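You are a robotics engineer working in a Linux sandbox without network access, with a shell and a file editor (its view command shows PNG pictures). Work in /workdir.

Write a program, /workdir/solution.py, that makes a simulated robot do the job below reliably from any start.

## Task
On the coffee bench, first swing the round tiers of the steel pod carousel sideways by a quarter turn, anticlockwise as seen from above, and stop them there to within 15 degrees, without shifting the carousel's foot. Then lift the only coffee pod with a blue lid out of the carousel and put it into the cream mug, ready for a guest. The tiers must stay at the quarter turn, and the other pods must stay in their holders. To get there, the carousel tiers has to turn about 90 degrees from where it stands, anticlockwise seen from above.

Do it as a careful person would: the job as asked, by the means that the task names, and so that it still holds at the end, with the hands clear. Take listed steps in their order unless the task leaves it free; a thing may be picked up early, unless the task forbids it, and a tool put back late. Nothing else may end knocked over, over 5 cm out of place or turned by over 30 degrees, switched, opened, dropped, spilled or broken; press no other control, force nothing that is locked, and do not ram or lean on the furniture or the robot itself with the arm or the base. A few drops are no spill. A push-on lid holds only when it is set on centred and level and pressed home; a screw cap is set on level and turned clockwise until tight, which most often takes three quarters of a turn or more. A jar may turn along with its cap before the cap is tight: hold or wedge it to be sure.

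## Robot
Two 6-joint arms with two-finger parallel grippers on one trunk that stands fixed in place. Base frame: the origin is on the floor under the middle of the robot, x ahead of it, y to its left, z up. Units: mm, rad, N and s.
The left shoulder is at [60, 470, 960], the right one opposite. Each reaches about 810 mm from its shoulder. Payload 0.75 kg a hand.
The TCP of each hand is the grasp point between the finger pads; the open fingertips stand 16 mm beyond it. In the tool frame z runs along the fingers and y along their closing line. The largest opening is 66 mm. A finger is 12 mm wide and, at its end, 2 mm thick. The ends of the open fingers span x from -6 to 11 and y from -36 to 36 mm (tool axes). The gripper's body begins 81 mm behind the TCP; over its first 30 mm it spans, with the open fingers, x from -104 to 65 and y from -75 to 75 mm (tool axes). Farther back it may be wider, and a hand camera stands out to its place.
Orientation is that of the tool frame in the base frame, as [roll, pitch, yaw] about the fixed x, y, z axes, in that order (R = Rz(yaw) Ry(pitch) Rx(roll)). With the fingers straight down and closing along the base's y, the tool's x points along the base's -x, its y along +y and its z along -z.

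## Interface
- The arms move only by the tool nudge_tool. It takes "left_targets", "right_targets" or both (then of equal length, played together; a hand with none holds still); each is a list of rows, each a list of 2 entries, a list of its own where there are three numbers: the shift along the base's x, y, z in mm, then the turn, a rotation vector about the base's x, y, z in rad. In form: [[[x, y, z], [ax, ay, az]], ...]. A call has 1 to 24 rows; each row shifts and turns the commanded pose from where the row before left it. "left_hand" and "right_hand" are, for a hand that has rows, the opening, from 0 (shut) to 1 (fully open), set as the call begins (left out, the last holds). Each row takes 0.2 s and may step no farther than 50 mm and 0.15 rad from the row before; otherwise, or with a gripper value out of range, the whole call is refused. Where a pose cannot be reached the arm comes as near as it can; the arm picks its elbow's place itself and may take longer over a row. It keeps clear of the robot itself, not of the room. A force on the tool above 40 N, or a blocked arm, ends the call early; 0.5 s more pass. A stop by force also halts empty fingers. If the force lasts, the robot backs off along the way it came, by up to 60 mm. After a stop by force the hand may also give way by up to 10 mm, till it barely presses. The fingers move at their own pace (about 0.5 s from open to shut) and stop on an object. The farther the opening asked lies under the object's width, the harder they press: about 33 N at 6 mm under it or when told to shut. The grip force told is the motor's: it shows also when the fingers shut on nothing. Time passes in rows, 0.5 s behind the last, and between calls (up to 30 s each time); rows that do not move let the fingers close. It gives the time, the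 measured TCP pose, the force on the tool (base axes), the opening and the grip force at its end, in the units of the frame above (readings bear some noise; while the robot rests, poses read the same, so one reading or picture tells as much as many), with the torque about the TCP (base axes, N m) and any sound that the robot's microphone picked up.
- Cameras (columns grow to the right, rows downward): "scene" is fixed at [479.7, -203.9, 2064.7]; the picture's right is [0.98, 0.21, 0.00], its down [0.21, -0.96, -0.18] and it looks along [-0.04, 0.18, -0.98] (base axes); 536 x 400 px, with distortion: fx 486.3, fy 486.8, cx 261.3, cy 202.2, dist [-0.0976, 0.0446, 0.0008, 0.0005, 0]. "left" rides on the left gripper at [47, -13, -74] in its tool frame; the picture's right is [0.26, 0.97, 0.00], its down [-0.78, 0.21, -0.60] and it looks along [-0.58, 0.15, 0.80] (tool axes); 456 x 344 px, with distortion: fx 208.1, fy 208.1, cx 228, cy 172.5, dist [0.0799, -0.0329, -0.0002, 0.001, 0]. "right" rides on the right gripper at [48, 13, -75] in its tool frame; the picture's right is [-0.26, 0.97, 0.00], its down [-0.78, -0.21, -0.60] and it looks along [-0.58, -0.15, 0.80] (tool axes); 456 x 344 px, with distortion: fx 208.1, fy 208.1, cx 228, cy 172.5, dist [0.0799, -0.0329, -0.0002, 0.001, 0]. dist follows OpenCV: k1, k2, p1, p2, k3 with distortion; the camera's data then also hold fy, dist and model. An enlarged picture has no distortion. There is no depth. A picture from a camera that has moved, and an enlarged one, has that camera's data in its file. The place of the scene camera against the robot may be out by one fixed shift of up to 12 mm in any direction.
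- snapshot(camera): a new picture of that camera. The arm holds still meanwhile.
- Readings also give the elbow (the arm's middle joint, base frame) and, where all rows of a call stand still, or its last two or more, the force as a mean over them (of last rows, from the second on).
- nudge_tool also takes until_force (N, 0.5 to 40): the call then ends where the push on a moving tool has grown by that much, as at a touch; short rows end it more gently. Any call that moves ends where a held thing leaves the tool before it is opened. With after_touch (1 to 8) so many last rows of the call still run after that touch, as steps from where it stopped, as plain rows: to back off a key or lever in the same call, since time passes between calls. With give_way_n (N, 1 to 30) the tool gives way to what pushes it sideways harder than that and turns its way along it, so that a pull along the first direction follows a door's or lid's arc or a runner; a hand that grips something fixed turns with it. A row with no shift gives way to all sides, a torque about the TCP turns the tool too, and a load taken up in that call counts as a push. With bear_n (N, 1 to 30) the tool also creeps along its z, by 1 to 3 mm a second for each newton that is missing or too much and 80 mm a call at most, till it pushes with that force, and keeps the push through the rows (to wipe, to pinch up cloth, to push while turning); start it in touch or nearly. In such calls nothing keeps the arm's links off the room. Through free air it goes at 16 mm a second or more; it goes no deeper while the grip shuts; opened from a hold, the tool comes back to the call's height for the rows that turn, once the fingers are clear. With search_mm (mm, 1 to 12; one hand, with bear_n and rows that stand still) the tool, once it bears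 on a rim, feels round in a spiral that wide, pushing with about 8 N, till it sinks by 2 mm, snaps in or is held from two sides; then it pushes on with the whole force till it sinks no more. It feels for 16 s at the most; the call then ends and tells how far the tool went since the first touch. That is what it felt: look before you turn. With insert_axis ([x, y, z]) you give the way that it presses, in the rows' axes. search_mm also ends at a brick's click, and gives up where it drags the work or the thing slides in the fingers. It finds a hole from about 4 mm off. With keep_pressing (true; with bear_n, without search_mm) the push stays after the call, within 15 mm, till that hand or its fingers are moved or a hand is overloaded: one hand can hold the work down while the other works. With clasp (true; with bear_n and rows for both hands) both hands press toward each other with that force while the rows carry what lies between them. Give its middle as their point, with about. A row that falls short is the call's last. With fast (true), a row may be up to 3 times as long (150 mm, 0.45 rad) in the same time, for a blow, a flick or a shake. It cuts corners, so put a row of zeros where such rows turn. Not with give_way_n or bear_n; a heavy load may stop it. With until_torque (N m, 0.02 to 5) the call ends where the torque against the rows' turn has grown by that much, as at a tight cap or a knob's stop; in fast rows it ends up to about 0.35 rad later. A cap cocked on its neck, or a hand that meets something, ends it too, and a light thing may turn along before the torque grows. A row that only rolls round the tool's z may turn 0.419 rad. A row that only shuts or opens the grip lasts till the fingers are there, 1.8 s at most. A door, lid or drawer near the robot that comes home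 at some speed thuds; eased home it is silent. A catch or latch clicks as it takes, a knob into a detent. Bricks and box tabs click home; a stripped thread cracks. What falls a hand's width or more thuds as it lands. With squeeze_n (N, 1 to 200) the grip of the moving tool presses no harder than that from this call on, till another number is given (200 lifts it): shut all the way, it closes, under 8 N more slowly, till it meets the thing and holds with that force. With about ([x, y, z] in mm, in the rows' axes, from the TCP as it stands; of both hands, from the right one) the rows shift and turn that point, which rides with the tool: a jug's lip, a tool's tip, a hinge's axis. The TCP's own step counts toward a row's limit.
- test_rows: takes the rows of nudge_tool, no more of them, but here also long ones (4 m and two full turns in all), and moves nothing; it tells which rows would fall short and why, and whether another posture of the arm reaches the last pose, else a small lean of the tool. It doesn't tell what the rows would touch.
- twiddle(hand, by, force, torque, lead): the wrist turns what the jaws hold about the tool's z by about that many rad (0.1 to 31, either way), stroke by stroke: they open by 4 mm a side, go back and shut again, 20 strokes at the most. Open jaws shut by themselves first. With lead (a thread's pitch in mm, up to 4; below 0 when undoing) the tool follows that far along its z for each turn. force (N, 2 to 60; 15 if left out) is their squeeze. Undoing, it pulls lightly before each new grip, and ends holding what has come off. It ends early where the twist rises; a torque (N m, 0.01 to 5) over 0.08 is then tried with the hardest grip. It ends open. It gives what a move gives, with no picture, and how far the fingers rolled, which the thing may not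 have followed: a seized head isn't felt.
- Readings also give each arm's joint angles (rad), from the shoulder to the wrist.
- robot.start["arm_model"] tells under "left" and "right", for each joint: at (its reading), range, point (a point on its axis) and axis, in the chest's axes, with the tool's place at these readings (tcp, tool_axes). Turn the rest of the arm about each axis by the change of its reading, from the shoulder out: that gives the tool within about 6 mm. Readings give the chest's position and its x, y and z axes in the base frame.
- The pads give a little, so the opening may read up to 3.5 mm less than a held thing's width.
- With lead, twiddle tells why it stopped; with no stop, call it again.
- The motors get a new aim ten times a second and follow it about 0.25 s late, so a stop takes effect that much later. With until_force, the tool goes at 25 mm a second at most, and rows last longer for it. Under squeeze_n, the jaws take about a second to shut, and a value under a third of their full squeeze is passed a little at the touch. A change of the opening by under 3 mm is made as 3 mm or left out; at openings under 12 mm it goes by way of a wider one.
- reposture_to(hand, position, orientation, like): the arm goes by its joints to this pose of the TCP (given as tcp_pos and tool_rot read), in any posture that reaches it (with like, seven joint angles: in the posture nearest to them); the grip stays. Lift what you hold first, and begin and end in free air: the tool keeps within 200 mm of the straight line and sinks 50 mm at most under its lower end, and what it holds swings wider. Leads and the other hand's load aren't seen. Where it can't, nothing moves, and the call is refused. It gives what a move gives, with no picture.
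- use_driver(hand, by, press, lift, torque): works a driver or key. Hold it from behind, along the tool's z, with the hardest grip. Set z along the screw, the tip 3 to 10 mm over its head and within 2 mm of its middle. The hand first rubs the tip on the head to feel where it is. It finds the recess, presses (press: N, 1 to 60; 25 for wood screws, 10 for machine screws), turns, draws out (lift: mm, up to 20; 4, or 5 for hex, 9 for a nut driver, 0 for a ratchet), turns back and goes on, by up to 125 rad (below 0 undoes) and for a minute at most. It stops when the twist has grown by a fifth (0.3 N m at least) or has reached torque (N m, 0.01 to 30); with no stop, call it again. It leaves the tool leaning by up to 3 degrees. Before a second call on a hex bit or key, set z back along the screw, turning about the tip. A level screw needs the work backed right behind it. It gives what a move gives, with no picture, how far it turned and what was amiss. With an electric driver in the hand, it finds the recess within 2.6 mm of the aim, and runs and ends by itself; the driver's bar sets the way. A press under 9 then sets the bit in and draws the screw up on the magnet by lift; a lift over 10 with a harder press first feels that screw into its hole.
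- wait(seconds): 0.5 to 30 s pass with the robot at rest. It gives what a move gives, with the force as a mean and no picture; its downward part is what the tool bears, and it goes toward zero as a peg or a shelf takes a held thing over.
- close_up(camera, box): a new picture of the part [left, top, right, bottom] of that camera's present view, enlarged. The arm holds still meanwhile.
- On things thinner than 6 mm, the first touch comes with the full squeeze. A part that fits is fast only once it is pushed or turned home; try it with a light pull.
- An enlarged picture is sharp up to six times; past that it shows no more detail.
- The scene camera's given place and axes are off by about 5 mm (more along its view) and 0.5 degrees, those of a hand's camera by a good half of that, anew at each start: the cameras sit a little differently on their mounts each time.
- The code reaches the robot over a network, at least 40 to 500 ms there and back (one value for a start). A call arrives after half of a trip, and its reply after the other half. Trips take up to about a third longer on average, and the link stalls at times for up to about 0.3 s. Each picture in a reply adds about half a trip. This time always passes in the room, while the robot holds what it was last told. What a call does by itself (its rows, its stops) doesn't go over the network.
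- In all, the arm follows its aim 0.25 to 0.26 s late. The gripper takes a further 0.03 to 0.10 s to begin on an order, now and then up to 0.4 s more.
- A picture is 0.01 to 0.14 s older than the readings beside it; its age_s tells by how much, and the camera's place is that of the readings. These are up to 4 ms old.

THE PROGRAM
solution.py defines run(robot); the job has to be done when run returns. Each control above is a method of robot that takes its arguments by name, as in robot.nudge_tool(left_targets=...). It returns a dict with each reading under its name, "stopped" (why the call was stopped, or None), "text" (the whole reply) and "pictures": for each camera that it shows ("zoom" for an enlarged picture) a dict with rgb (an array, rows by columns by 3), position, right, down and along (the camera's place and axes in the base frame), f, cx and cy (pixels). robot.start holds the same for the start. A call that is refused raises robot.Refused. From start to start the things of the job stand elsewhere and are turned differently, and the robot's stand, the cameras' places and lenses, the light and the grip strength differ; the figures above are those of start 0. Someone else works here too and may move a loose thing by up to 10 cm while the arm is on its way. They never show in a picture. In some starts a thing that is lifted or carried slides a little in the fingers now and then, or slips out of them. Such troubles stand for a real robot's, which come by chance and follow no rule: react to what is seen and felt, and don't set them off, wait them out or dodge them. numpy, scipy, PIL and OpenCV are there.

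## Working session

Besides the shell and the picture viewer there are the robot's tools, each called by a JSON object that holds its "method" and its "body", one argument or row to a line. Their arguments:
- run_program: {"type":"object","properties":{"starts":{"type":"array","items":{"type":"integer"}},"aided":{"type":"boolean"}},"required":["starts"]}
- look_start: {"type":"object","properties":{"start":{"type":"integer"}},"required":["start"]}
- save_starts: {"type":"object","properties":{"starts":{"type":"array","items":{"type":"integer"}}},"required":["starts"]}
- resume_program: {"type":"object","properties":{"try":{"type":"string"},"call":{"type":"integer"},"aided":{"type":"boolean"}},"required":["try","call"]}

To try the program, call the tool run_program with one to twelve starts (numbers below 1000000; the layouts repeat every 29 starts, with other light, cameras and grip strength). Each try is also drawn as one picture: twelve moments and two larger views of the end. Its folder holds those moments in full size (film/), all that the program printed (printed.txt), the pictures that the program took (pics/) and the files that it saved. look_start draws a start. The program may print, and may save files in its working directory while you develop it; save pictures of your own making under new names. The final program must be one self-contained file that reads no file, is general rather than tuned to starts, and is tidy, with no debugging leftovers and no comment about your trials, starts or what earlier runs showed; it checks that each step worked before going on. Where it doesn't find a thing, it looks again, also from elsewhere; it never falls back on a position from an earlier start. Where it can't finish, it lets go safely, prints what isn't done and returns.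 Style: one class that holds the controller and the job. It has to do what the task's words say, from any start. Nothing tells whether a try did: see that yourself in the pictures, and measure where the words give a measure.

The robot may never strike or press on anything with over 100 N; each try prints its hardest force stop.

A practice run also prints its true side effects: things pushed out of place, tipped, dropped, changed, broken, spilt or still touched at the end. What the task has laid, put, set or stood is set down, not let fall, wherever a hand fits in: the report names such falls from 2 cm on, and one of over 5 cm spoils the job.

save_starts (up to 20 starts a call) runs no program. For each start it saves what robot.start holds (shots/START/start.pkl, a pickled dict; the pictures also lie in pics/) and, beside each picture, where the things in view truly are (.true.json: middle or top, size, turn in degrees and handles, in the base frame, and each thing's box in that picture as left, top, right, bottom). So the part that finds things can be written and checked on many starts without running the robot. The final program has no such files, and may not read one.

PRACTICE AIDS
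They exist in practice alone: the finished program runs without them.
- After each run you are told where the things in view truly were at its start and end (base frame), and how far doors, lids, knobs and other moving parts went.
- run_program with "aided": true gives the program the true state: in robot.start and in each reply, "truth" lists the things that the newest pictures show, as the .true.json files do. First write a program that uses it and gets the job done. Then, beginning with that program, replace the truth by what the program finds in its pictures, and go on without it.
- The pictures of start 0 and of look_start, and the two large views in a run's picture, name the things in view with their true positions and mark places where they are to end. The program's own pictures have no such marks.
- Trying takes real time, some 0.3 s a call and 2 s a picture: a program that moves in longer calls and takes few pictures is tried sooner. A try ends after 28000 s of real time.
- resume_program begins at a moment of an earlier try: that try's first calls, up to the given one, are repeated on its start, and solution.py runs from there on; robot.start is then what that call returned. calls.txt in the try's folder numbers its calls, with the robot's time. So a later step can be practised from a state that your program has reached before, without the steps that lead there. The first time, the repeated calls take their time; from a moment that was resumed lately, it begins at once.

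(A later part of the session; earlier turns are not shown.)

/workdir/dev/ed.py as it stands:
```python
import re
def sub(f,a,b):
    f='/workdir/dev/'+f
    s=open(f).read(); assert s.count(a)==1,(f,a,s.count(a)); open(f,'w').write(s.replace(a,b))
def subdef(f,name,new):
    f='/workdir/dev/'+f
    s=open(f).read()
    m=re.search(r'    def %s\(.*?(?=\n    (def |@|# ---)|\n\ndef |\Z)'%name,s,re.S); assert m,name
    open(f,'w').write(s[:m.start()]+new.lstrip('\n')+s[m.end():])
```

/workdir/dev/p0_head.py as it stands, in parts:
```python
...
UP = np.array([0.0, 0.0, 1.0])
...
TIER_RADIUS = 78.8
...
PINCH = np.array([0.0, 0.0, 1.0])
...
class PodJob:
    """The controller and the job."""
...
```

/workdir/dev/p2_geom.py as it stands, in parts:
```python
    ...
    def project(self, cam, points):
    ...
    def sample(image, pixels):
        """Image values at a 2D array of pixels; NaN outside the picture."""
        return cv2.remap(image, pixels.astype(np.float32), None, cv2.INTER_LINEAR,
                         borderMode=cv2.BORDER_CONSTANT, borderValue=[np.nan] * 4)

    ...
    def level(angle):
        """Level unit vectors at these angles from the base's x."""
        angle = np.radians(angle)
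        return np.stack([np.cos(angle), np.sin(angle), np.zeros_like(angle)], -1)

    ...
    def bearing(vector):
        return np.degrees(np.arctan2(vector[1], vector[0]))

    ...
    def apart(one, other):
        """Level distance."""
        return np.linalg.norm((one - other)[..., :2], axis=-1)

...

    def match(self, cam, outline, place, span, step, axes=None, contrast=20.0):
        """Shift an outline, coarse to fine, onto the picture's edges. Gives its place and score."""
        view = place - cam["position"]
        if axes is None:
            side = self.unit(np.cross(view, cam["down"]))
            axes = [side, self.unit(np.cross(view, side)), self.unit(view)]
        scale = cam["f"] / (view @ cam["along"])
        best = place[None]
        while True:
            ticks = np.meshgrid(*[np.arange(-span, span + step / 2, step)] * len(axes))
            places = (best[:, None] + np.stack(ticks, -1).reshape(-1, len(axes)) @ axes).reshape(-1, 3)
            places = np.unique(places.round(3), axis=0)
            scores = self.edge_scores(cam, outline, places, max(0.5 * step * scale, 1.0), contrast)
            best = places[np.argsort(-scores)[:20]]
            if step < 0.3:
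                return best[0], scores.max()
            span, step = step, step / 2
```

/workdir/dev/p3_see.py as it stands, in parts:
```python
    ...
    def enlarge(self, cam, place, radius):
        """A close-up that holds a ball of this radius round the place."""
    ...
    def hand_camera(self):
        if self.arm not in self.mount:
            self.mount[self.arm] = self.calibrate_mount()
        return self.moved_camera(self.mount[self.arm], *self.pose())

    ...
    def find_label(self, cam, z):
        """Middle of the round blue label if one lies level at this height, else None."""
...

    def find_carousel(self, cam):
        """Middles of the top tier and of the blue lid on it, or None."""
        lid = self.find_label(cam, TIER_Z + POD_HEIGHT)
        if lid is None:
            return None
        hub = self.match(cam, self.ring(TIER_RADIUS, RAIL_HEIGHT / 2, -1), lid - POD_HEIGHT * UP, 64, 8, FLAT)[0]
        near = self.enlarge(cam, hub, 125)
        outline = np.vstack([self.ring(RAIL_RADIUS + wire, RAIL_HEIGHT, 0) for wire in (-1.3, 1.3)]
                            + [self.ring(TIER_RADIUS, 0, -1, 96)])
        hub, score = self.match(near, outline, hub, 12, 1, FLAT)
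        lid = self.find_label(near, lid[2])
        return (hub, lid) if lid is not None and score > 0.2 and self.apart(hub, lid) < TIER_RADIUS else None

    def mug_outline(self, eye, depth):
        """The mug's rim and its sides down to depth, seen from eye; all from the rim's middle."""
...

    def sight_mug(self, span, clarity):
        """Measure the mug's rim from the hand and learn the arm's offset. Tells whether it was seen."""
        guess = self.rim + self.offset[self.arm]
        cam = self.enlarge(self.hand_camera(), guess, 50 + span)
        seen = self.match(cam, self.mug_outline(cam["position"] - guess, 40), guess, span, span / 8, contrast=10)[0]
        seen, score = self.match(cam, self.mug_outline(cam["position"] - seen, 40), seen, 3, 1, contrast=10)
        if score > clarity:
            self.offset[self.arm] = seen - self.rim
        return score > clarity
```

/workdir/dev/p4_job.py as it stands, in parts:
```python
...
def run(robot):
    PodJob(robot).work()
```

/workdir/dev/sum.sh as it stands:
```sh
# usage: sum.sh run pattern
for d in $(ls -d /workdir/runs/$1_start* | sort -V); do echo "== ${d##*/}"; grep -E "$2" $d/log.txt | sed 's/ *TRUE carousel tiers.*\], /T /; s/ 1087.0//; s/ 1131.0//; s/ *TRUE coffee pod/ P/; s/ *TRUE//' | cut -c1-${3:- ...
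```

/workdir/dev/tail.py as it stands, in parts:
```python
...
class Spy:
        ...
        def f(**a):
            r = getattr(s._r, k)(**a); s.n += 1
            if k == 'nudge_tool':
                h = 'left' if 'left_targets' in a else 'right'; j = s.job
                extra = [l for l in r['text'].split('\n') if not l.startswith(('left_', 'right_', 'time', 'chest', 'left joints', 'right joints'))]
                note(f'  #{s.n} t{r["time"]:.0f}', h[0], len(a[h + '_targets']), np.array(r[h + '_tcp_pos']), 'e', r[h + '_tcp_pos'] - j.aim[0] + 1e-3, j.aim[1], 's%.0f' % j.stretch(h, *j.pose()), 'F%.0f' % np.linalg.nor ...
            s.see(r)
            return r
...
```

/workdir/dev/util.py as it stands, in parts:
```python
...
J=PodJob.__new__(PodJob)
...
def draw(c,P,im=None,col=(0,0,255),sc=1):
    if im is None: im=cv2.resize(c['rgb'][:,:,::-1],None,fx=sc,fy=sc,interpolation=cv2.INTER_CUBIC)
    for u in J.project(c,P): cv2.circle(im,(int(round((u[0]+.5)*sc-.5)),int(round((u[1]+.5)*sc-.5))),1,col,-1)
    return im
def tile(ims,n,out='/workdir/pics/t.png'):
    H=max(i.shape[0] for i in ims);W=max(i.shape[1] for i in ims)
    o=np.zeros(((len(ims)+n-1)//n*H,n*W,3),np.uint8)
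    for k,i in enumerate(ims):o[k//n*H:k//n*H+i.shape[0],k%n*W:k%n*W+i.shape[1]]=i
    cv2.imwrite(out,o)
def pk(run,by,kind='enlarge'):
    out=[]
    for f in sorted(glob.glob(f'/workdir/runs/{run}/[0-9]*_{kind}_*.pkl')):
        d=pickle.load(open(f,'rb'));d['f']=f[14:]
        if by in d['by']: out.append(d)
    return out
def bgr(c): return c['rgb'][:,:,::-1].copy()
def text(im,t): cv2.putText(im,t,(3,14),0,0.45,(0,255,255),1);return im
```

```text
truly, at the end (base frame, mm): carousel tiers middle [620.0, 15.0, 1019.0], turned to 90.6 degrees (shut 0.0, open 360.0); coffee pod middle [506.0, -137.0, 959.0], turned 90.0 degrees; mug middle [490.0, -137.0, 977.0], turned 178.0 degrees; large cup button middle [513.0, 170.0, 1158.0], slid to -0.0 (shut 0.0, open 3.0); coffee pod middle [593.0, -33.0, 977.0], turned -119.0 degrees; coffee pod middle [592.0, 62.0, 977.0], turned 121.0 degrees; brewer lid middle [569.0, 215.0, 1205.0], turned to -0.0 degrees (shut 0.0, open 80.0); syrup pump middle [654.0, -115.0, 1276.0], slid to -0.0 (shut 0.0, open 20.0); coffee pod middle [648.0, -32.0, 977.0], turned -59.0 degrees; pod carousel middle [620.0, 15.0, 1037.0], turned -90.0 degrees; syrup bottle middle [670.0, -115.0, 1077.0], turned -90.0 degrees; coffee pod middle [647.0, 63.0, 977.0], turned 61.0 degrees; coffee pod middle [675.0, 16.0, 977.0], turned 1.0 degrees; pod coffee brewer middle [640.0, 215.0, 1076.0], turned -90.0 degrees; sugar packet dish middle [550.0, 385.0, 960.0], turned -90.0 degrees; sugar packet middle [550.0, 385.0, 948.0], turned -82.0 degrees
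truly, parts that move: carousel tiers turns from 0 (shut) to 360 (open) degrees: 0 at the start, 0 to 90.6 on the way, 90.6 at the end; toaster cancel button slides from 0 (shut) to 2 (open) mm: -0 at the start, -0 to -0 on the way, -0 at the end; toaster browning dial turns from 0 (shut) to 250 (open) degrees: 100 at the start, 100 to 100 on the way, 100 at the end; toaster lever slides from 0 (shut) to 76 (open) mm: -0 at the start, -0 to -0 on the way, -0 at the end; brewer lid turns from 0 (shut) to 80 (open) degrees: -0 at the start, -0 to -0 on the way, -0 at the end; syrup pump slides from 0 (shut) to 20 (open) mm: -0 at the start, -0 to -0 on the way, -0 at the end; large cup button slides from 0 (shut) to 3 (open) mm: -0 at the start, -0 to -0 on the way, -0 at the end; small cup button slides from 0 (shut) to 3 (open) mm: -0 at the start, -0 to -0 on the way, -0 at the end

start 6776: the program ran to its end; ended at 138 s after 96 calls; force stops 1, the hardest at 40 N; side effects: none; picture: runs/015_start6776/film.png
truly, at the start (base frame, mm): carousel tiers middle [620.0, 65.0, 1019.0], turned to 0.0 degrees (shut 0.0, open 360.0); coffee pod middle [650.0, 111.0, 1109.0], turned -30.0 degrees; mug middle [487.0, -119.0, 977.0], turned 115.0 degrees; toaster cancel button middle [510.0, -515.0, 968.0], slid to -0.0 (shut 0.0, open 2.0); toaster browning dial middle [507.0, -575.0, 968.0], turned to 100.0 degrees (shut 0.0, open 250.0); brass weight middle [500.0, -340.0, 955.0], turned -90.0 degrees; sugar packet dish middle [550.0, 435.0, 960.0], turned -90.0 degrees; sugar packet middle [550.0, 435.0, 948.0], turned -82.0 degrees; toaster lever middle [615.0, -545.0, 1053.0], slid to -0.0 (shut 0.0, open 76.0); brewer lid middle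 [569.0, 265.0, 1205.0], turned to -0.0 degrees (shut 0.0, open 80.0); toaster middle [632.0, -545.0, 1025.0], turned -90.0 degrees; pod coffee brewer middle [640.0, 265.0, 1076.0], turned -90.0 degrees; painted glass bowl middle [670.0, -290.0, 993.0], turned -90.0 degrees
truly, at the end (base frame, mm): carousel tiers middle [620.0, 65.0, 1019.0], turned to 92.3 degrees (shut 0.0, open 360.0); coffee pod middle [495.0, -140.0, 959.0], turned -16.0 degrees; mug middle [488.0, -119.0, 977.0], turned 115.0 degrees; brewer lid middle [569.0, 265.0, 1205.0], turned to -0.0 degrees (shut 0.0, open 80.0); coffee pod middle [591.0, 112.0, 977.0], turned 122.0 degrees; toaster cancel button middle [510.0, -515.0, 968.0], slid to -0.0 (shut 0.0, open 2.0); coffee pod middle [594.0, 16.0, 977.0], turned -118.0 degrees; toaster browning dial middle [507.0, -575.0, 968.0], turned to 100.0 degrees (shut 0.0, open 250.0); syrup pump middle [654.0, -65.0, 1276.0], slid to -0.0 (shut 0.0, open 20.0); brass weight middle [500.0, -340.0, 955.0], turned -90.0 degrees; coffee pod middle [646.0, 114.0, 977.0], turned 62.0 degrees; pod carousel middle [620.0, 65.0, 1037.0], turned -90.0 degrees; coffee pod middle [649.0, 18.0, 977.0], turned -58.0 degrees; toaster lever middle [615.0, -545.0, 1053.0], slid to -0.0 (shut 0.0, open 76.0); syrup bottle middle [670.0, -65.0, 1077.0], turned -90.0 degrees; pod coffee brewer middle [640.0, 265.0, 1076.0], turned -90.0 degrees
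truly, parts that move: carousel tiers turns from 0 (shut) to 360 (open) degrees: 0 at the start, 0 to 92.3 on the way, 92.3 at the end; toaster cancel button slides from 0 (shut) to 2 (open) mm: -0 at the start, -0 to -0 on the way, -0 at the end; toaster browning dial turns from 0 (shut) to 250 (open) degrees: 100 at the start, 100 to 100 on the way, 100 at the end; toaster lever slides from 0 (shut) to 76 (open) mm: -0 at the start, -0 to -0 on the way, -0 at the end; brewer lid turns from 0 (shut) to 80 (open) degrees: -0 at the start, -0 to -0 on the way, -0 at the end; syrup pump slides from 0 (shut) to 20 (open) mm: -0 at the start, -0 to -0 on the way, -0 at the end
```

```bash
cd /workdir && grep -vE "find_label|fit_label" runs/015_start30/log.txt | sed -n '1,75p' | sed 's/ *TRUE carousel tiers.*\], /  T /; s/ *TRUE coffee pod/  P/; s/ 1087.0//; s/ 1131.0//' | grep -E "  T |  P|STEP stroke|sight|find_car" | cut -c1-110; echo; grep -B3 -A3 -i "stop\|force" runs/015_start6776/log.txt | cut -c1-200 | head -20; grep STEP runs/015_start4176/log.txt | grep -v use| tr '\n' ';'; cat runs/015_start*/printed.txt
```

```text
  T 0.0)
  P ([600.0, 161.0, 1109.0], 0)
#2 find_carousel -> ([566.5 115.5] [596.1 161.1]) 0.52
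#8 sight_lid -> True offset [0.9 -11.2 8.1] lean [-1.9 3.3 0.0]
#11 find_carousel -> ([566.5 115.5] [596.1 161.1]) 0.54
STEP stroke 176 48.00 -1.00
  P ([573.0, 147.0, 1109.0], 0)
#20 find_carousel -> ([566.5 115.3] [569.9 146.8]) 0.59
STEP stroke 176 48.00 -1.00
  T 0.5)
#29 find_carousel -> ([566.7 115.4] [569.6 146.8]) 0.59
STEP stroke 176 48.00 -4.00
  T 32.6)
  P ([556.0, 143.0, 1109.0], 0)
#38 find_carousel -> ([566.8 115.4] [554.9 142.4]) 0.59
STEP stroke 190 34.15 -4.00
  T 63.2)
  P ([543.0, 132.0, 1109.0], 0)
  T 63.3)
#47 find_carousel -> ([566.7 115.6] [540.6 132.6]) 0.58
#54 sight_mug -> True 0.53 change [-10.9 -6.7 1.8]
#56 sight_mug -> True 0.54 change [2.8 4.0 -2.0]
#60 sight_lid -> True offset [-0.9 -12.4 8.2] lean [-1.9 2.7 -0.0]

#77 sight_mug -> False 0.15 change [1.7 -8.3 2.7] err [7.3 -20.5 0.0]
  #78 t115 l 6 [496.2 -150.6 1096.0] e [1.3 0.5 4.5] h-54/t70/r0 s589 F33 w47.3/10 
      TRUE coffee pod ([501.0, -148.0, 1074.0], 3)
  #79 t116 l 5 [487.8 -140.5 1086.1] e [45.8 -62.2 -36.4] h-54/t70/r0 s600 F32 w47.3/10 stopped in row 3 (left hand): the force on the tool passed its limit at 40 N (the readings are from after the st
      TRUE coffee pod ([493.0, -138.0, 1064.0], 2)
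  #80 t119 l 9 [447.0 -81.9 1098.1] e [5.0 -3.6 -24.4] h-54/t70/r0 s588 F24 w47.3/10  stops so far: 1, the hardest at 40 N
      TRUE coffee pod ([452.0, -79.0, 1076.0], 2)
  #81 t120 l 5 [442.5 -78.8 1121.3] e [0.5 -0.5 -1.2] h-54/t70/r0 s527 F15 w47.3/10  stops so far: 1, the hardest at 40 N
      TRUE coffee pod ([448.0, -76.0, 1099.0], 3)
      TRUE coffee pod ([448.0, -76.0, 1100.0], 3)
#83 find_mug -> [504.5 -142.8 1025.0] 0.55
  #84 t124 l 7 [492.3 -151.5 1086.0] e [-2.6 -0.4 -0.5] h-54/t70/r-0 s526 F34 w47.3/10  stops so far: 1, the hardest at 40 N
      TRUE coffee pod ([498.0, -149.0, 1064.0], 3)
  #85 t126 l 7 [495.6 -150.2 1050.4] e [0.7 0.9 -5.1] h-54/t70/r0 s595 F39 w47.3/10  stops so far: 1, the hardest at 40 N
      TRUE coffee pod ([501.0, -148.0, 1029.0], 2)
  #86 t127 l 2 [496.1 -151.0 1059.5] e [1.2 0.1 4.0] h-54/t70/r0 s588 F8 w47.3/9  stops so far: 1, the hardest at 40 N
      TRUE coffee pod ([502.0, -148.0, 1038.0], 3)
#87 sight_mug -> True 0.19 change [-0.6 -0.8 2.1] err [5.2 -12.9 0.1]
  #88 t129 l 4 [494.2 -151.6 1044.9] e [-0.153 0.258 0.257] h-54/t70/r0 s589 F36 w47.3/9  stops so far: 1, the hardest at 40 N
      TRUE coffee pod ([500.0, -149.0, 1023.0], 3)
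STEP stroke 176 48.00 -1.00;STEP stroke 176 48.00 -4.00;STEP stroke 176 48.00 -4.00;STEP stroke 198 26.22 -4.00;STEP stroke 218 5.22 -4.00;STEP gauge_mug 70;STEP pick [572.0 55.1 1131.0] 70;STEP deliver 70 [3.4 -16.3 5.4];STEP set_down 70;STEP release;STEP gauge_mug 62;STEP pick [480.7 21.6 974.0] 62;STEP deliver 62 [-0.8 -10.7 -3.0];STEP release;
```

```bash
cd /workdir && grep -vE "find_label|fit_label" runs/015_start30/log.txt | sed -n '14,28p' | cut -c1-110; cat > /tmp/a.py <<'E'
import sys;sys.path.insert(0,'dev')
from util import *
ims=[]
for d in pk('015_start30','find_carousel')[1:3]+pk('015_start30','find_carousel')[-1:]: ims.append(text(bgr(d['cam']),d['f'][4:20]))
for d in pk('015_start6776','sight_mug'): ims.append(text(bgr(d['cam']),d['f'][4:22]))
for d in pk('015_start6776','find_mug')[:2]: ims.append(text(bgr(d['cam']),d['f'][4:22]))
tile([cv2.resize(i,(456,344)) for i in ims],3)
E
python3 /tmp/a.py; grep -E "mug|sight|pick|deliver" runs/015_start6776/log.txt | cut -c1-120;  grep -A22 "STEP deliver 70" runs/015_start4176/log.txt | cut -c1-120 | head -4;  sh dev/sum.sh 015 "sight_mug.*err"
```

```text
STEP use left
STEP stroke 176 48.00 -1.00
  #12 t12 l 1 [325.9 134.9 1175.3] e [-1.4 1.0 -0.5] h-20/t60/r0 s428 F15 w0.0/25 
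  #13 t15 l 10 [506.5 118.2 1158.0] e [0.9 3.2 -5.2] h-27/t70/r19 s426 F15 w0.0/25 
  #14 t16 l 3 [505.9 115.4 1144.2] e [0.3 0.4 2.0] h-27/t70/r19 s472 F6 w0.0/24 
      TRUE coffee pod ([573.0, 147.0, 1109.0], 0)
  #15 t18 l 5 [505.5 114.3 1127.7] e [-0.146 -0.702 0.532] h-27/t70/r19 s463 F5 w0.0/25 
  #16 t23 l 22 [528.0 50.7 1124.3] e [-0.6 -1.3 -2.9] h-27/t70/r19 s456 F19 w0.0/25 
  #17 t25 l 4 [529.0 49.2 1148.1] e [0.4 -2.8 -4.1] h-27/t70/r19 s511 F8 w0.0/24 
  #18 t27 l 8 [325.8 134.3 1182.1] e [-0.7 -1.2 10.1] h-20/t60/r-0 s524 F14 w0.0/25 
#20 find_carousel -> ([566.5 115.3 1087.0] [569.9 146.8 1131.0]) 0.59
STEP use left
STEP stroke 176 48.00 -1.00
  #21 t29 l 1 [325.0 134.8 1181.6] e [-0.799 0.501 -0.499] h-20/t61/r1 s430 F15 w0.0/24 
  #22 t32 l 10 [505.8 117.6 1156.4] e [0.1 2.8 -6.8] h-27/t70/r19 s430 F14 w0.0/25 
      TRUE mug ([495.0, -136.0, 977.0], 0)
#9 sight_lid -> True offset [-13.3 5.3 1.8] lean [2.6 0.2 0.0]
#50 find_mug -> [504.5 -142.8 1025.0] 0.58
STEP gauge_mug 70
#55 sight_mug -> True 0.58 change [5.4 1.3 -5.3]
#58 sight_mug -> True 0.31 change [-1.0 -15.7 0.7]
STEP pick [582.3 84.4 1131.0] 70
#62 sight_lid -> True offset [-11.9 6.1 1.8] lean [2.5 0.9 -0.0]
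#64 sight_lid -> True offset [-11.9 3.8 2.3] lean [2.6 0.9 -0.0]
STEP deliver 70 [-9.0 -9.1 -2.8]
#73 find_mug -> [504.8 -142.8 1025.0] 0.56
#77 sight_mug -> False 0.15 change [1.7 -8.3 2.7] err [7.3 -20.5 0.0]
#83 find_mug -> [504.5 -142.8 1025.0] 0.55
#87 sight_mug -> True 0.19 change [-0.6 -0.8 2.1] err [5.2 -12.9 0.1]
      TRUE mug ([496.0, -136.0, 977.0], 0)
#94 find_mug -> [504.8 -142.8 1025.0] 0.58
STEP deliver 70 [3.4 -16.3 5.4]
STEP set_down 70
  #90 t148 l 4 [488.8 13.0 1101.3] e [-1.0 2.7 1.4] h-9/t60/r0 s580 F20 w46.4/10 
      TRUE coffee pod ([485.0, 11.0, 1082.0], 10)
== 015_start30
#74 sight_mug -> True 0.33 change [0.963 0.758 0.043] err [-2.9 0.9 -0.3]
== 015_start60
#90 sight_mug -> True 0.31 change [0.5 -1.5 -0.5] err [-4.8 1.3 3.3]
== 015_start90
#88 sight_mug -> True 0.29 change [1.3 -0.1 1.1] err [-0.046 0.398 0.905]
== 015_start149
#70 sight_mug -> True 0.28 change [-0.657 -0.816 -0.146] err [-0.4 0.9 3.4]
== 015_start237
#57 sight_mug -> True 0.32 change [-1.2 0.8 2.4] err [-1.1 -0.1 3.3]
== 015_start384
#89 sight_mug -> True 0.26 change [-4.1 7.8 4.8] err [-2.9 1.4 4.0]
== 015_start617
#66 sight_mug -> True 0.17 change [-0.004 -0.745 0.081] err [-0.8 2.1 1.1]
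== 015_start999
#80 sight_mug -> True 0.33 change [0.241 0.336 0.453] err [0.7 -0.6 3.5]
== 015_start1612
#82 sight_mug -> True 0.28 change [-0.9 0.7 1.9] err [-0.8 1.9 -0.0]
== 015_start2599
#84 sight_mug -> True 0.32 change [-1.8 0.6 1.5] err [-1.1 -0.3 6.0]
== 015_start4176
#131 sight_mug -> True 0.35 change [0.253 -0.063 0.702] err [-3.4 -1.9 0.5]
== 015_start6776
#77 sight_mug -> False 0.15 change [1.7 -8.3 2.7] err [7.3 -20.5 0.0]
#87 sight_mug -> True 0.19 change [-0.6 -0.8 2.1] err [5.2 -12.9 0.1]
```

View /workdir/pics/t.png

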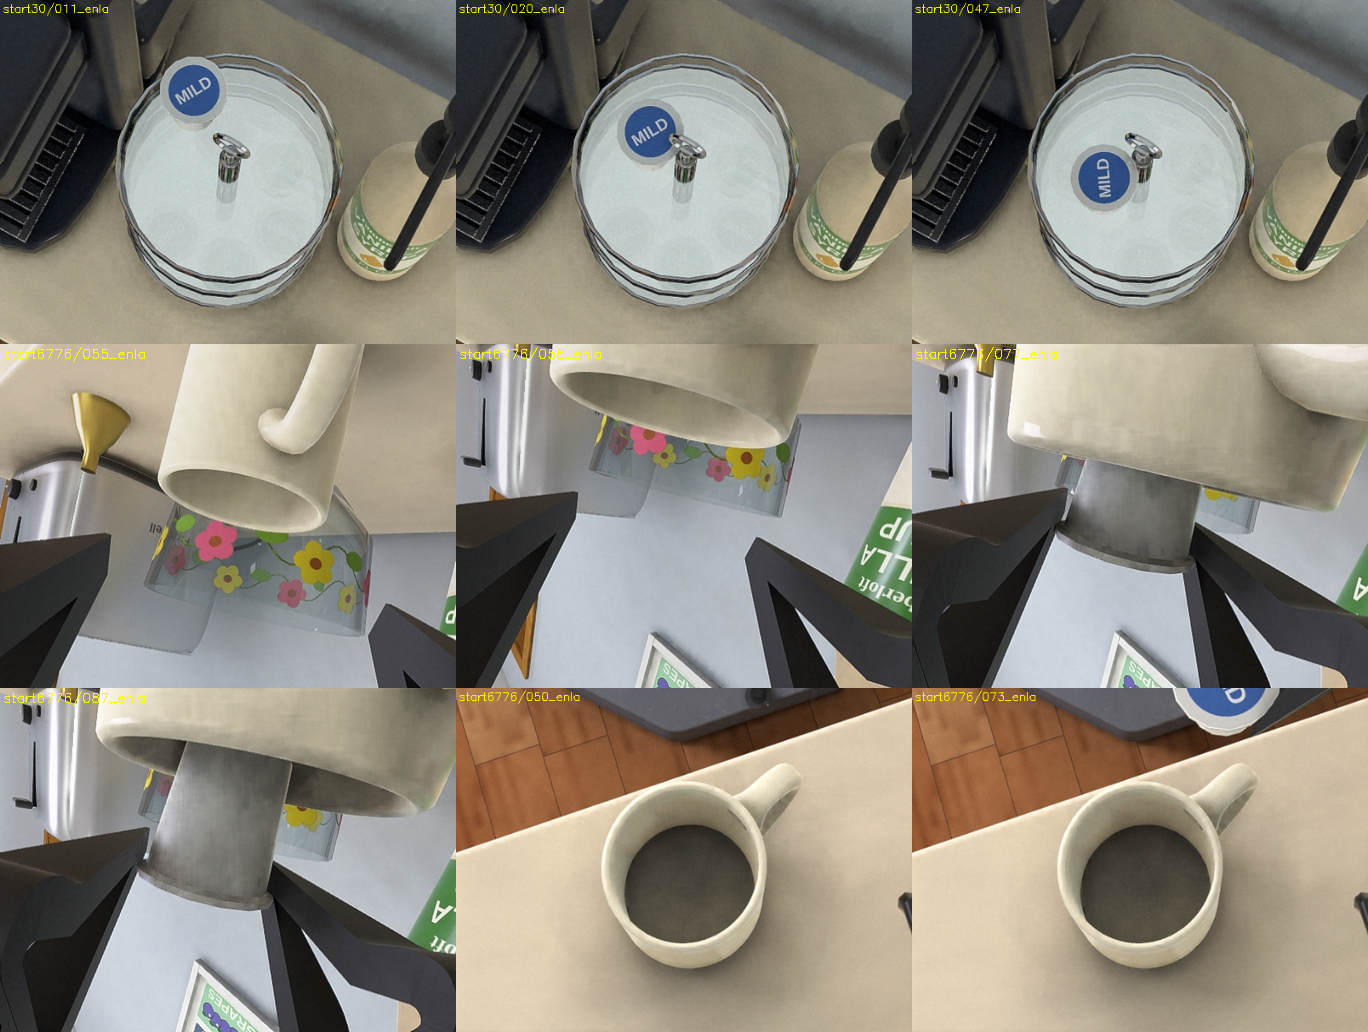

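```bash
cd /workdir && cat > /tmp/a.py <<'E'
import sys;sys.path.insert(0,'dev')
from util import *
ims=[]
for s in (6776,384):
  L=[d for d in pk(f'015_start{s}','sight_mug') if 'calibrate_mount' not in d['by']]
  for d,span in zip([L[0],L[1],L[-1]],(32,14,8)):
    cam=d['cam'];guess=d['args'][0]
    seen = J.match(cam, J.mug_outline(cam["position"] - guess, 40), guess, span, span / 8, contrast=10)[0]
    seen, score = J.match(cam, J.mug_outline(cam["position"] - seen, 40), seen, 3, 1, contrast=10)
    s2,sc2=J.match(cam, J.mug_outline(cam["position"] - guess, 40), guess, 6, 0.75, contrast=10)
    print(s,span,seen-guess,score,s2-guess,sc2)
    im=draw(cam,seen+J.mug_outline(cam['position']-seen,40)[:,0],sc=1.2)
    ims.append(text(im,d['f'][4:22]))
tile(ims,3)
E
python3 /tmp/a.py; sh dev/sum.sh 015 "sight_mug" | grep -v err | tr '\n' ' ' | sed 's/== /\n/g; s/sight_mug -> True//g; s/change//g'
```

```text
6776 32 [ 5.36  1.25 -5.28] 0.5785819000514721 [ 5.36  1.34 -5.27] 0.5778285363408457
6776 14 [ -1.02 -15.66   0.66] 0.3126886502439675 [ 1.55 -7.24  1.45] 0.29657562052570724
6776 8 [-0.59 -0.77  2.11] 0.1896341256000793 [-0.92 -0.15  2.29] 0.1907241804221436
384 32 [ 2.56 -2.22 -0.89] 0.5478448011518358 [ 2.07 -2.05 -0.75] 0.5492599379973452
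384 14 [ 1.33 -8.35 -0.28] 0.3559361961322681 [ 0.95 -7.63 -0.14] 0.34672517345767695
384 8 [-4.12  7.77  4.77] 0.2635170541633537 [1.33 6.53 3.63] 0.2392245355061766

015_start30 #54  0.53  [-10.9 -6.7 1.8] #56  0.54  [2.8 4.0 -2.0] 
015_start60 #69  0.56  [-6.1 2.8 3.7] #71  0.48  [1.5 2.2 -0.3] 
015_start90 #67  0.55  [-6.0 0.7 1.8] #70  0.47  [-0.5 1.2 -1.3] 
015_start149 #48  0.59  [7.1 -5.2 12.8] #50  0.52  [-4.4 -0.1 0.1] 
015_start237 #36  0.61  [12.1 -7.4 8.3] #38  0.57  [-5.0 -1.5 2.2] 
015_start384 #68  0.55  [2.6 -2.2 -0.9] #71  0.36  [1.3 -8.4 -0.3] 
015_start617 #45  0.55  [-3.2 0.4 -1.6] #47  0.47  [-1.8 -0.9 2.3] 
015_start999 #57  0.60  [-1.7 -2.0 0.0] #59  0.47  [-1.4 -0.4 0.1] 
015_start1612 #54  0.54  [10.2 -12.0 -9.1] #58  0.39  [-7.0 6.8 6.9] 
015_start2599 #64  0.57  [3.0 -2.4 -0.6] #66  0.52  [-0.4 -2.1 -0.2] 
015_start4176 #73  0.48  [-2.7 -12.3 8.3] #76  0.28  [6.1 -4.0 -3.0] #108  0.57  [-6.5 -3.0 1.5] #110  0.50  [0.1 -1.3 0.3] 
015_start6776 #55  0.58  [5.4 1.3 -5.3] #58  0.31  [-1.0 -15.7 0.7] 
```

View /workdir/pics/t.png

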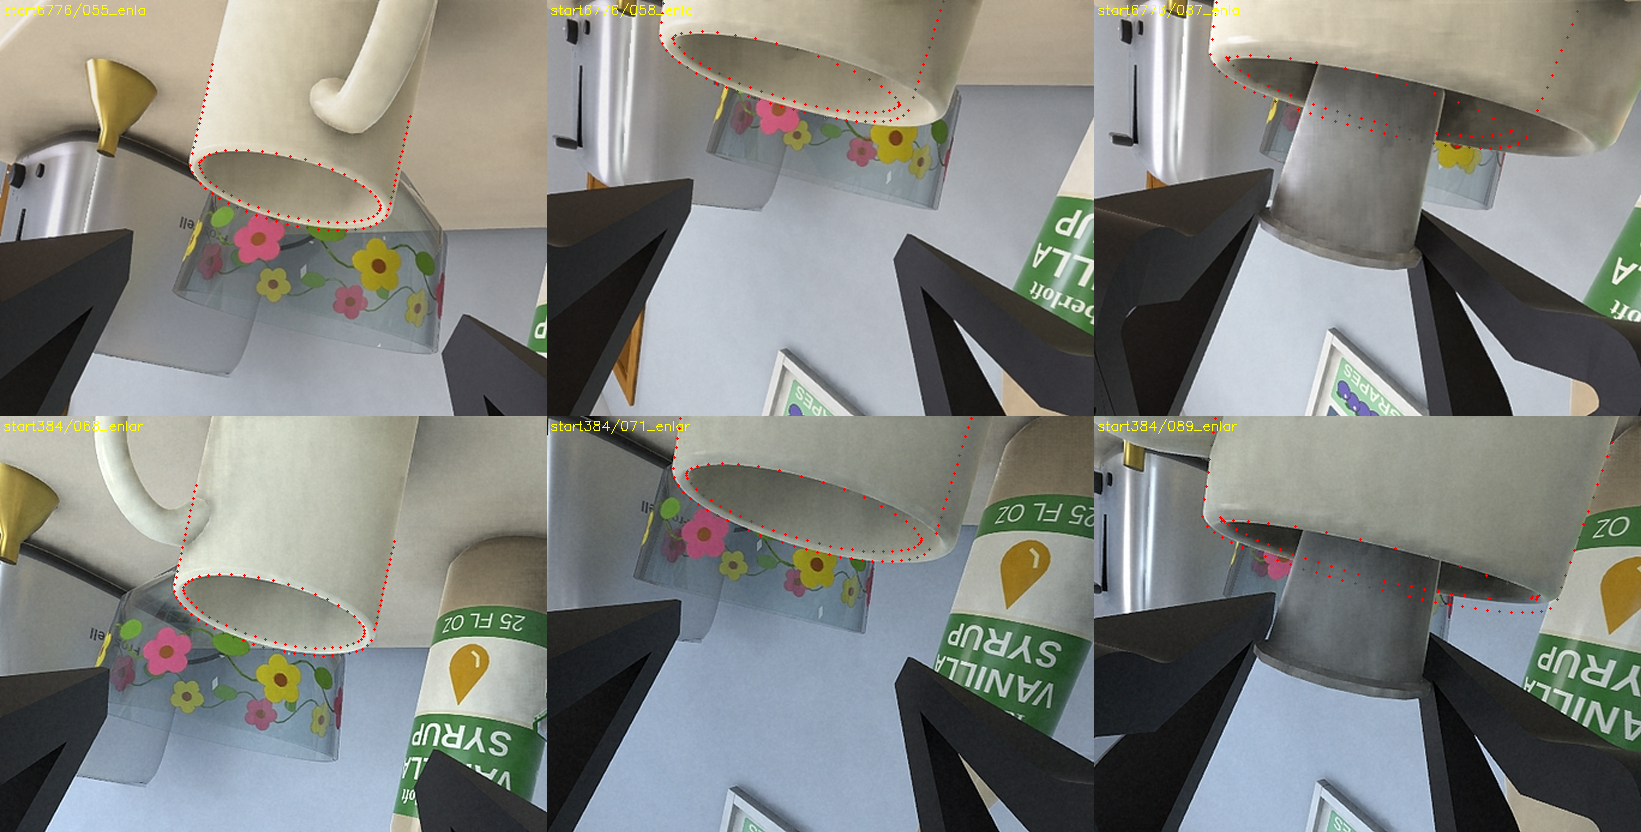

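```bash
cd /workdir && nproc && cat > /tmp/b.py <<'E'
import sys;sys.path.insert(0,'dev')
from util import *
from multiprocessing import Pool
cv2.setNumThreads(1)
es=PodJob.edge_scores
def fit(d,span,soft,tilts):
    cam=d['cam'];guess=d['args'][0]
    scale=cam['f']/((guess-cam['position'])@cam['along'])
    PodJob.edge_scores=lambda s,c,o,p,b,k: es(s,c,o,p,max(b,soft*scale),k)
    best=None
    for t in tilts:
        R=Rotation.from_rotvec(np.radians([t[0],t[1],0]))
        ol=lambda p:J.mug_outline(R.inv().apply(cam["position"] - p), 40)@R.as_matrix().T
        seen = J.match(cam, ol(guess), guess, span, span / 8, contrast=10)[0]
        seen, score = J.match(cam, ol(seen), seen, 3, 1, contrast=10)
        if best is None or score>best[1]: best=(seen,score,t)
    return best
T9=[(a,b) for a in (-1.5,0,1.5) for b in (-1.5,0,1.5)]
def job(run):
    L=[d for d in pk(run,'sight_mug') if 'calibrate_mount' not in d['by']]
    H=[d for d in L if d['width']<52]
    if not H: return ''
    E=[d for d in L if d['width']>52][-2:]
    h=H[-1];T=h['T'];at,att=h['pose']
    true=np.array(T['mug'][0])+[0,0,48]-T['coffee pod'][0]-[0,0,22]+at+att.apply(PINCH)
    hd=J.bearing(att.apply(UP));A=np.array([J.level(hd),J.level(hd+90),UP])
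    out=f'{run[:3]}/{run[9:]:5s} t{np.degrees(np.arccos(-att.apply(UP)[2])):.0f}'
    for d,span,soft,tilts in ((E[0],32,0,[(0,0)]),(E[1],14,0,[(0,0)]),(E[1],14,0.8,[(0,0)]),(E[1],14,0.5,T9),(h,10,0.8,[(0,0)])):
        s,sc,t=fit(d,span,soft,tilts)
        out+=' |%4.0f%3.0f%3.0f %.2f'%(*(A@(s-true)),sc)+(' %s'%(t,) if len(tilts)>1 else '').ljust(13 if len(tilts)>1 else 0)
    return out
runs=[f.split('/')[-1] for r in ('012','014','015') for f in sorted(glob.glob(f'/workdir/runs/{r}_*'))]
with Pool(4) as p: print('\n'.join(p.map(job,runs)))
E
time OMP_NUM_THREADS=1 python3 /tmp/b.py
```

```text
2
012/0     t78 |  -3 -7  1 0.46 |   0 -1 -1 0.29 |  -3 -3  0 0.34 |  -2 -2 -0 0.40 (-1.5, 0)    |  -1 -1 -1 0.17
012/10    t50 |  -1  1  2 0.61 |  -2  1  2 0.51 |  -2  1  2 0.56 |  -2  1  2 0.54 (0, 0)       |  -3  0  2 0.33
012/16    t62 |  -1 -1  4 0.56 |  -1  1  3 0.38 |   1  1  3 0.51 |   1  1  3 0.54 (0, -1.5)    |  -1  0  3 0.31
012/19    t70 |  -1  5 -3 0.58 |  -0  1  1 0.30 |   3  1 -0 0.38 |  -3 -0  1 0.43 (1.5, 1.5)   |   0  1  1 0.23
012/6     t62 |  -1  1  1 0.62 |  -1 -1  0 0.49 |  -1 -1  0 0.53 |  -1 -1  0 0.51 (0, 0)       |   1 -1  1 0.35
012/9     t62 |  -2 -1  3 0.54 |  -2 -1  2 0.43 |  -1 -1  2 0.52 |  -1 -1  2 0.50 (0, -1.5)    |  -0 -1  1 0.35
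014/11    t53 |  -1 -1  7 0.50 |  -1  1  6 0.46 |  -1  1  6 0.55 |  -1  1  6 0.56 (0, -1.5)    |   1  1  5 0.32
014/12    t66 |  -5 -7  1 0.60 |  -7 -3  1 0.36 |  -5 -3  0 0.43 |  -6 -3 -0 0.46 (1.5, 1.5)   |  -3 -2  2 0.33
014/15    t50 |   0  0  2 0.65 |  -1  1  3 0.62 |  -1  0  3 0.66 |  -0  0  2 0.66 (0, -1.5)    |   0  1  2 0.35
015/149   t50 |   1  5  3 0.59 |  -1  1  4 0.52 |  -1  1  3 0.59 |  -0  1  3 0.58 (-1.5, 0)    |  -1 -0  4 0.34
015/1612  t54 |   9  3 -9 0.54 |  -1  1 -2 0.39 |   0  1 -1 0.50 |  -2  1 -1 0.55 (1.5, 1.5)   |  -2  0 -0 0.32
015/237   t50 |   2  5 -1 0.61 |   1 -0  1 0.57 |   1 -0  1 0.62 |   1 -0  1 0.61 (0, 0)       |   2 -2  1 0.36
015/2599  t58 |   0  2  5 0.57 |   1 -0  4 0.52 |   1 -0  4 0.56 |   1 -0  5 0.55 (0, 0)       |  -0 -1  6 0.39
015/30    t54 |  -3 -7  2 0.53 |  -3 -2 -0 0.54 |  -3 -2 -0 0.61 |  -3 -2 -0 0.58 (0, 0)       |  -3 -1 -0 0.39
015/384   t65 |  -2  1 -1 0.55 |   6 -3 -1 0.36 |  -1 -2  1 0.45 |  -2 -2  1 0.42 (0, 1.5)     |  -2 -1  4 0.32
015/4176  t62 |  -3  2 -0 0.57 |  -4  1 -0 0.50 |  -5  1  0 0.54 |  -4  1 -0 0.53 (0, 0)       |  -4  1  0 0.39
015/60    t66 |  -6 -3  4 0.56 |  -6 -1  4 0.48 |  -6 -1  4 0.51 |  -6 -1  4 0.50 (0, 0)       |  -4 -2  3 0.34
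015/617   t54 |  -3  3 -1 0.55 |  -3  1  1 0.47 |  -3  0  1 0.50 |  -3  0  1 0.49 (0, 0)       |  -2 -1  1 0.22
015/6776  t70 |   1  8 -3 0.58 |  13 -2 -2 0.31 |   2  1  0 0.39 |  -1  2  1 0.42 (1.5, 1.5)   |   3  4  1 0.28
015/90    t62 |  -0 -1  1 0.55 |  -1 -1 -0 0.47 |  -1 -1  0 0.53 |  -1 -0  0 0.50 (0, 0)       |  -1 -0  1 0.33
015/999   t62 |   1 -2  3 0.60 |  -0 -1  3 0.47 |  -0 -1  3 0.51 |  -0 -1  3 0.50 (0, 0)       |  -0 -1  3 0.38
real	0m54.356s
user	1m34.840s
sys	0m12.597s
```

```bash
cd /workdir && python3 - <<'E'
import sys;sys.path.insert(0,'dev')
from ed import *
sub('p2_geom.py','''axes=None, contrast=20.0):
        """Shift an outline, coarse to fine, onto the picture's edges. Gives its place and score."""''','''axes=None, contrast=20.0, slack=0.0):
        """Shift an outline, coarse to fine, onto the picture's edges, within slack. Gives its place and score."""''')
sub('p2_geom.py','max(0.5 * step * scale, 1.0)','max(scale * max(step / 2, slack), 1.0)')
subdef('p3_see.py','sight_mug','''
    def sight_mug(self, span, clarity):
        """Measure the mug's rim from the hand and learn the arm's offset. Tells whether it was seen."""
        seen = self.rim + self.offset[self.arm]
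        cam = self.enlarge(self.hand_camera(), seen, 50 + span)
        for reach, step in ((span, span / 8), (3, 1)):
            outline = self.mug_outline(cam["position"] - seen, 40)
            seen, score = self.match(cam, outline, seen, reach, step, contrast=10, slack=0.8)
        if score > clarity:
            self.offset[self.arm] = seen - self.rim
        return score > clarity
''')
sub('p3_see.py','''    def find_carousel(self, cam):
        """Middles of the top tier and of the blue lid on it, or None."""
''','''    def label_print(self, cam, lid):
        """The label as from straight above, two pixels to the mm."""
        xs, ys = np.meshgrid(*[np.arange(-40, 41) / 2] * 2)
        pixels = self.project(cam, lid + np.stack([xs, ys, 0 * xs], -1))
        red = np.nan_to_num(self.sample(cam["rgb"][..., 0].astype(np.float32), pixels))
        return cv2.GaussianBlur(red, (0, 0), 1)

    @staticmethod
    def print_turn(before, after):
        """How far a label's print has turned between two views of it, and how alike they are then (up to 1)."""
        disc = cv2.circle(np.zeros((65, 65), np.float32), (32, 32), 32, 1, -1)
        options = []
        for angle in np.arange(-85, 85.1, 0.5):
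            turned = cv2.warpAffine(before, cv2.getRotationMatrix2D((40, 40), -angle, 1), before.shape)[8:-8, 8:-8]
            options.append((cv2.matchTemplate(after, turned, cv2.TM_CCOEFF_NORMED, mask=disc).max(), angle))
        return max(options)[::-1]

    def find_carousel(self, cam):
        """Middles of the top tier and of the blue lid on it, and the lid's print; or None."""
''')
sub('p3_see.py','''        return (hub, lid) if lid is not None and score > 0.2 and self.apart(hub, lid) < TIER_RADIUS else None
''','''        if lid is None or score < 0.2 or self.apart(hub, lid) > TIER_RADIUS:
            return None
        return hub, lid, self.label_print(near, lid)
''')
E
cat > /tmp/a.py <<'E'
import sys;sys.path.insert(0,'dev')
from util import *
import time
runs=[f.split('/')[-1] for r in ('012','014','015') for f in sorted(glob.glob(f'/workdir/runs/{r}_*'))]
ims=[]
for run in runs:
    L=[d for d in pk(run,'find_carousel') if d['cam']['rgb'].std()>1]
    prev=None;out='';tot=0
    for d in L:
        lid=J.find_label(d['cam'],1131.)
        if lid is None: out+=' None';continue
        p=J.label_print(d['cam'],lid);t=d['T']['carousel tiers'][1]
        if prev is not None:
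            t0=time.time();a,l=J.print_turn(prev[0],p);dt=time.time()-t0;tot+=a;out+=' %.0f:%+.1f/%.2f'%(t,a-(t-prev[1]),l)
        prev=(p,t)
    print(run,out,'TOT %+.1f'%(tot-t))
print(dt)
E
python3 /tmp/a.py
```

```text
012_start0  0:+0.0/1.00 0:+0.0/1.00 12:-0.1/1.00 56:+0.1/1.00 90:-0.1/1.00 TOT -0.1
012_start10  0:+0.0/1.00 27:-0.1/1.00 46:-0.1/1.00 92:+0.2/0.99 TOT +0.0
012_start16  0:+0.0/1.00 46:-0.6/0.95 92:+0.1/0.98 TOT -0.5
012_start19  0:+0.0/1.00 8:-0.3/1.00 52:-0.2/1.00 62:+0.0/1.00 92:-0.2/1.00 TOT -0.7
012_start6  0:+0.0/1.00 40:+0.0/1.00 88:-0.3/1.00 TOT -0.3
012_start9  0:+0.0/1.00 37:+0.1/1.00 71:-0.2/1.00 71:+0.0/1.00 91:-0.3/1.00 TOT -0.4
014_start11  0:+0.0/1.00 12:-0.3/0.99 59:-0.2/0.99 90:-0.3/0.98 TOT -0.8
014_start12  0:+0.0/1.00 0:+0.0/0.99 0:+0.0/1.00 11:-0.2/0.99 58:-0.3/0.98 89:+0.0/0.99 TOT -0.5
014_start15  0:+0.0/1.00 48:-0.1/0.99 48:+0.0/1.00 91:-0.1/0.98 TOT -0.2
015_start149  0:+0.0/1.00 32:-0.2/1.00 78:-0.1/1.00 91:-0.1/1.00 TOT -0.4
015_start1612  0:+0.0/1.00 19:+0.2/1.00 31:-0.3/1.00 79:-0.2/1.00 90:-0.1/1.00 TOT -0.4
015_start237  0:+0.0/1.00 47:+0.0/1.00 91:+0.1/1.00 TOT +0.1
015_start2599  0:+0.0/1.00 40:+0.3/1.00 64:+0.0/0.99 78:+0.1/1.00 81:-0.2/1.00 91:+0.3/1.00 TOT +0.5
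015_start30  0:+0.0/1.00 0:-0.5/0.97 0:+0.0/1.00 33:-0.1/0.96 63:-0.7/0.98 TOT -1.3
015_start384  0:+0.0/1.00 37:-0.1/1.00 78:-0.1/1.00 78:+0.0/1.00 77:-0.1/1.00 86:+0.3/1.00 TOT +0.0
015_start4176  0:+0.0/1.00 0:+0.0/1.00 38:+0.0/0.99 64:+0.2/1.00 85:+0.0/1.00 90:-0.1/1.00 TOT +0.1
015_start60  0:+0.0/1.00 14:-0.1/1.00 62:+0.2/1.00 66:+0.3/1.00 76:+0.1/1.00 91:+0.1/1.00 TOT +0.6
015_start617  0:+0.0/1.00 14:+0.3/0.99 61:+0.1/1.00 90:+0.2/1.00 TOT +0.6
015_start6776  0:+0.0/1.00 19:+0.0/1.00 67:-0.3/1.00 67:-0.2/1.00 92:+0.2/1.00 TOT -0.3
015_start90  0:+0.0/1.00 39:+0.0/0.99 77:-0.3/1.00 77:+0.0/1.00 78:-0.2/1.00 91:-0.1/1.00 TOT -0.6
015_start999  0:+0.0/1.00 0:+0.2/1.00 2:-0.2/1.00 47:+0.3/1.00 89:-0.2/1.00 TOT +0.1
0.5555868148803711
```

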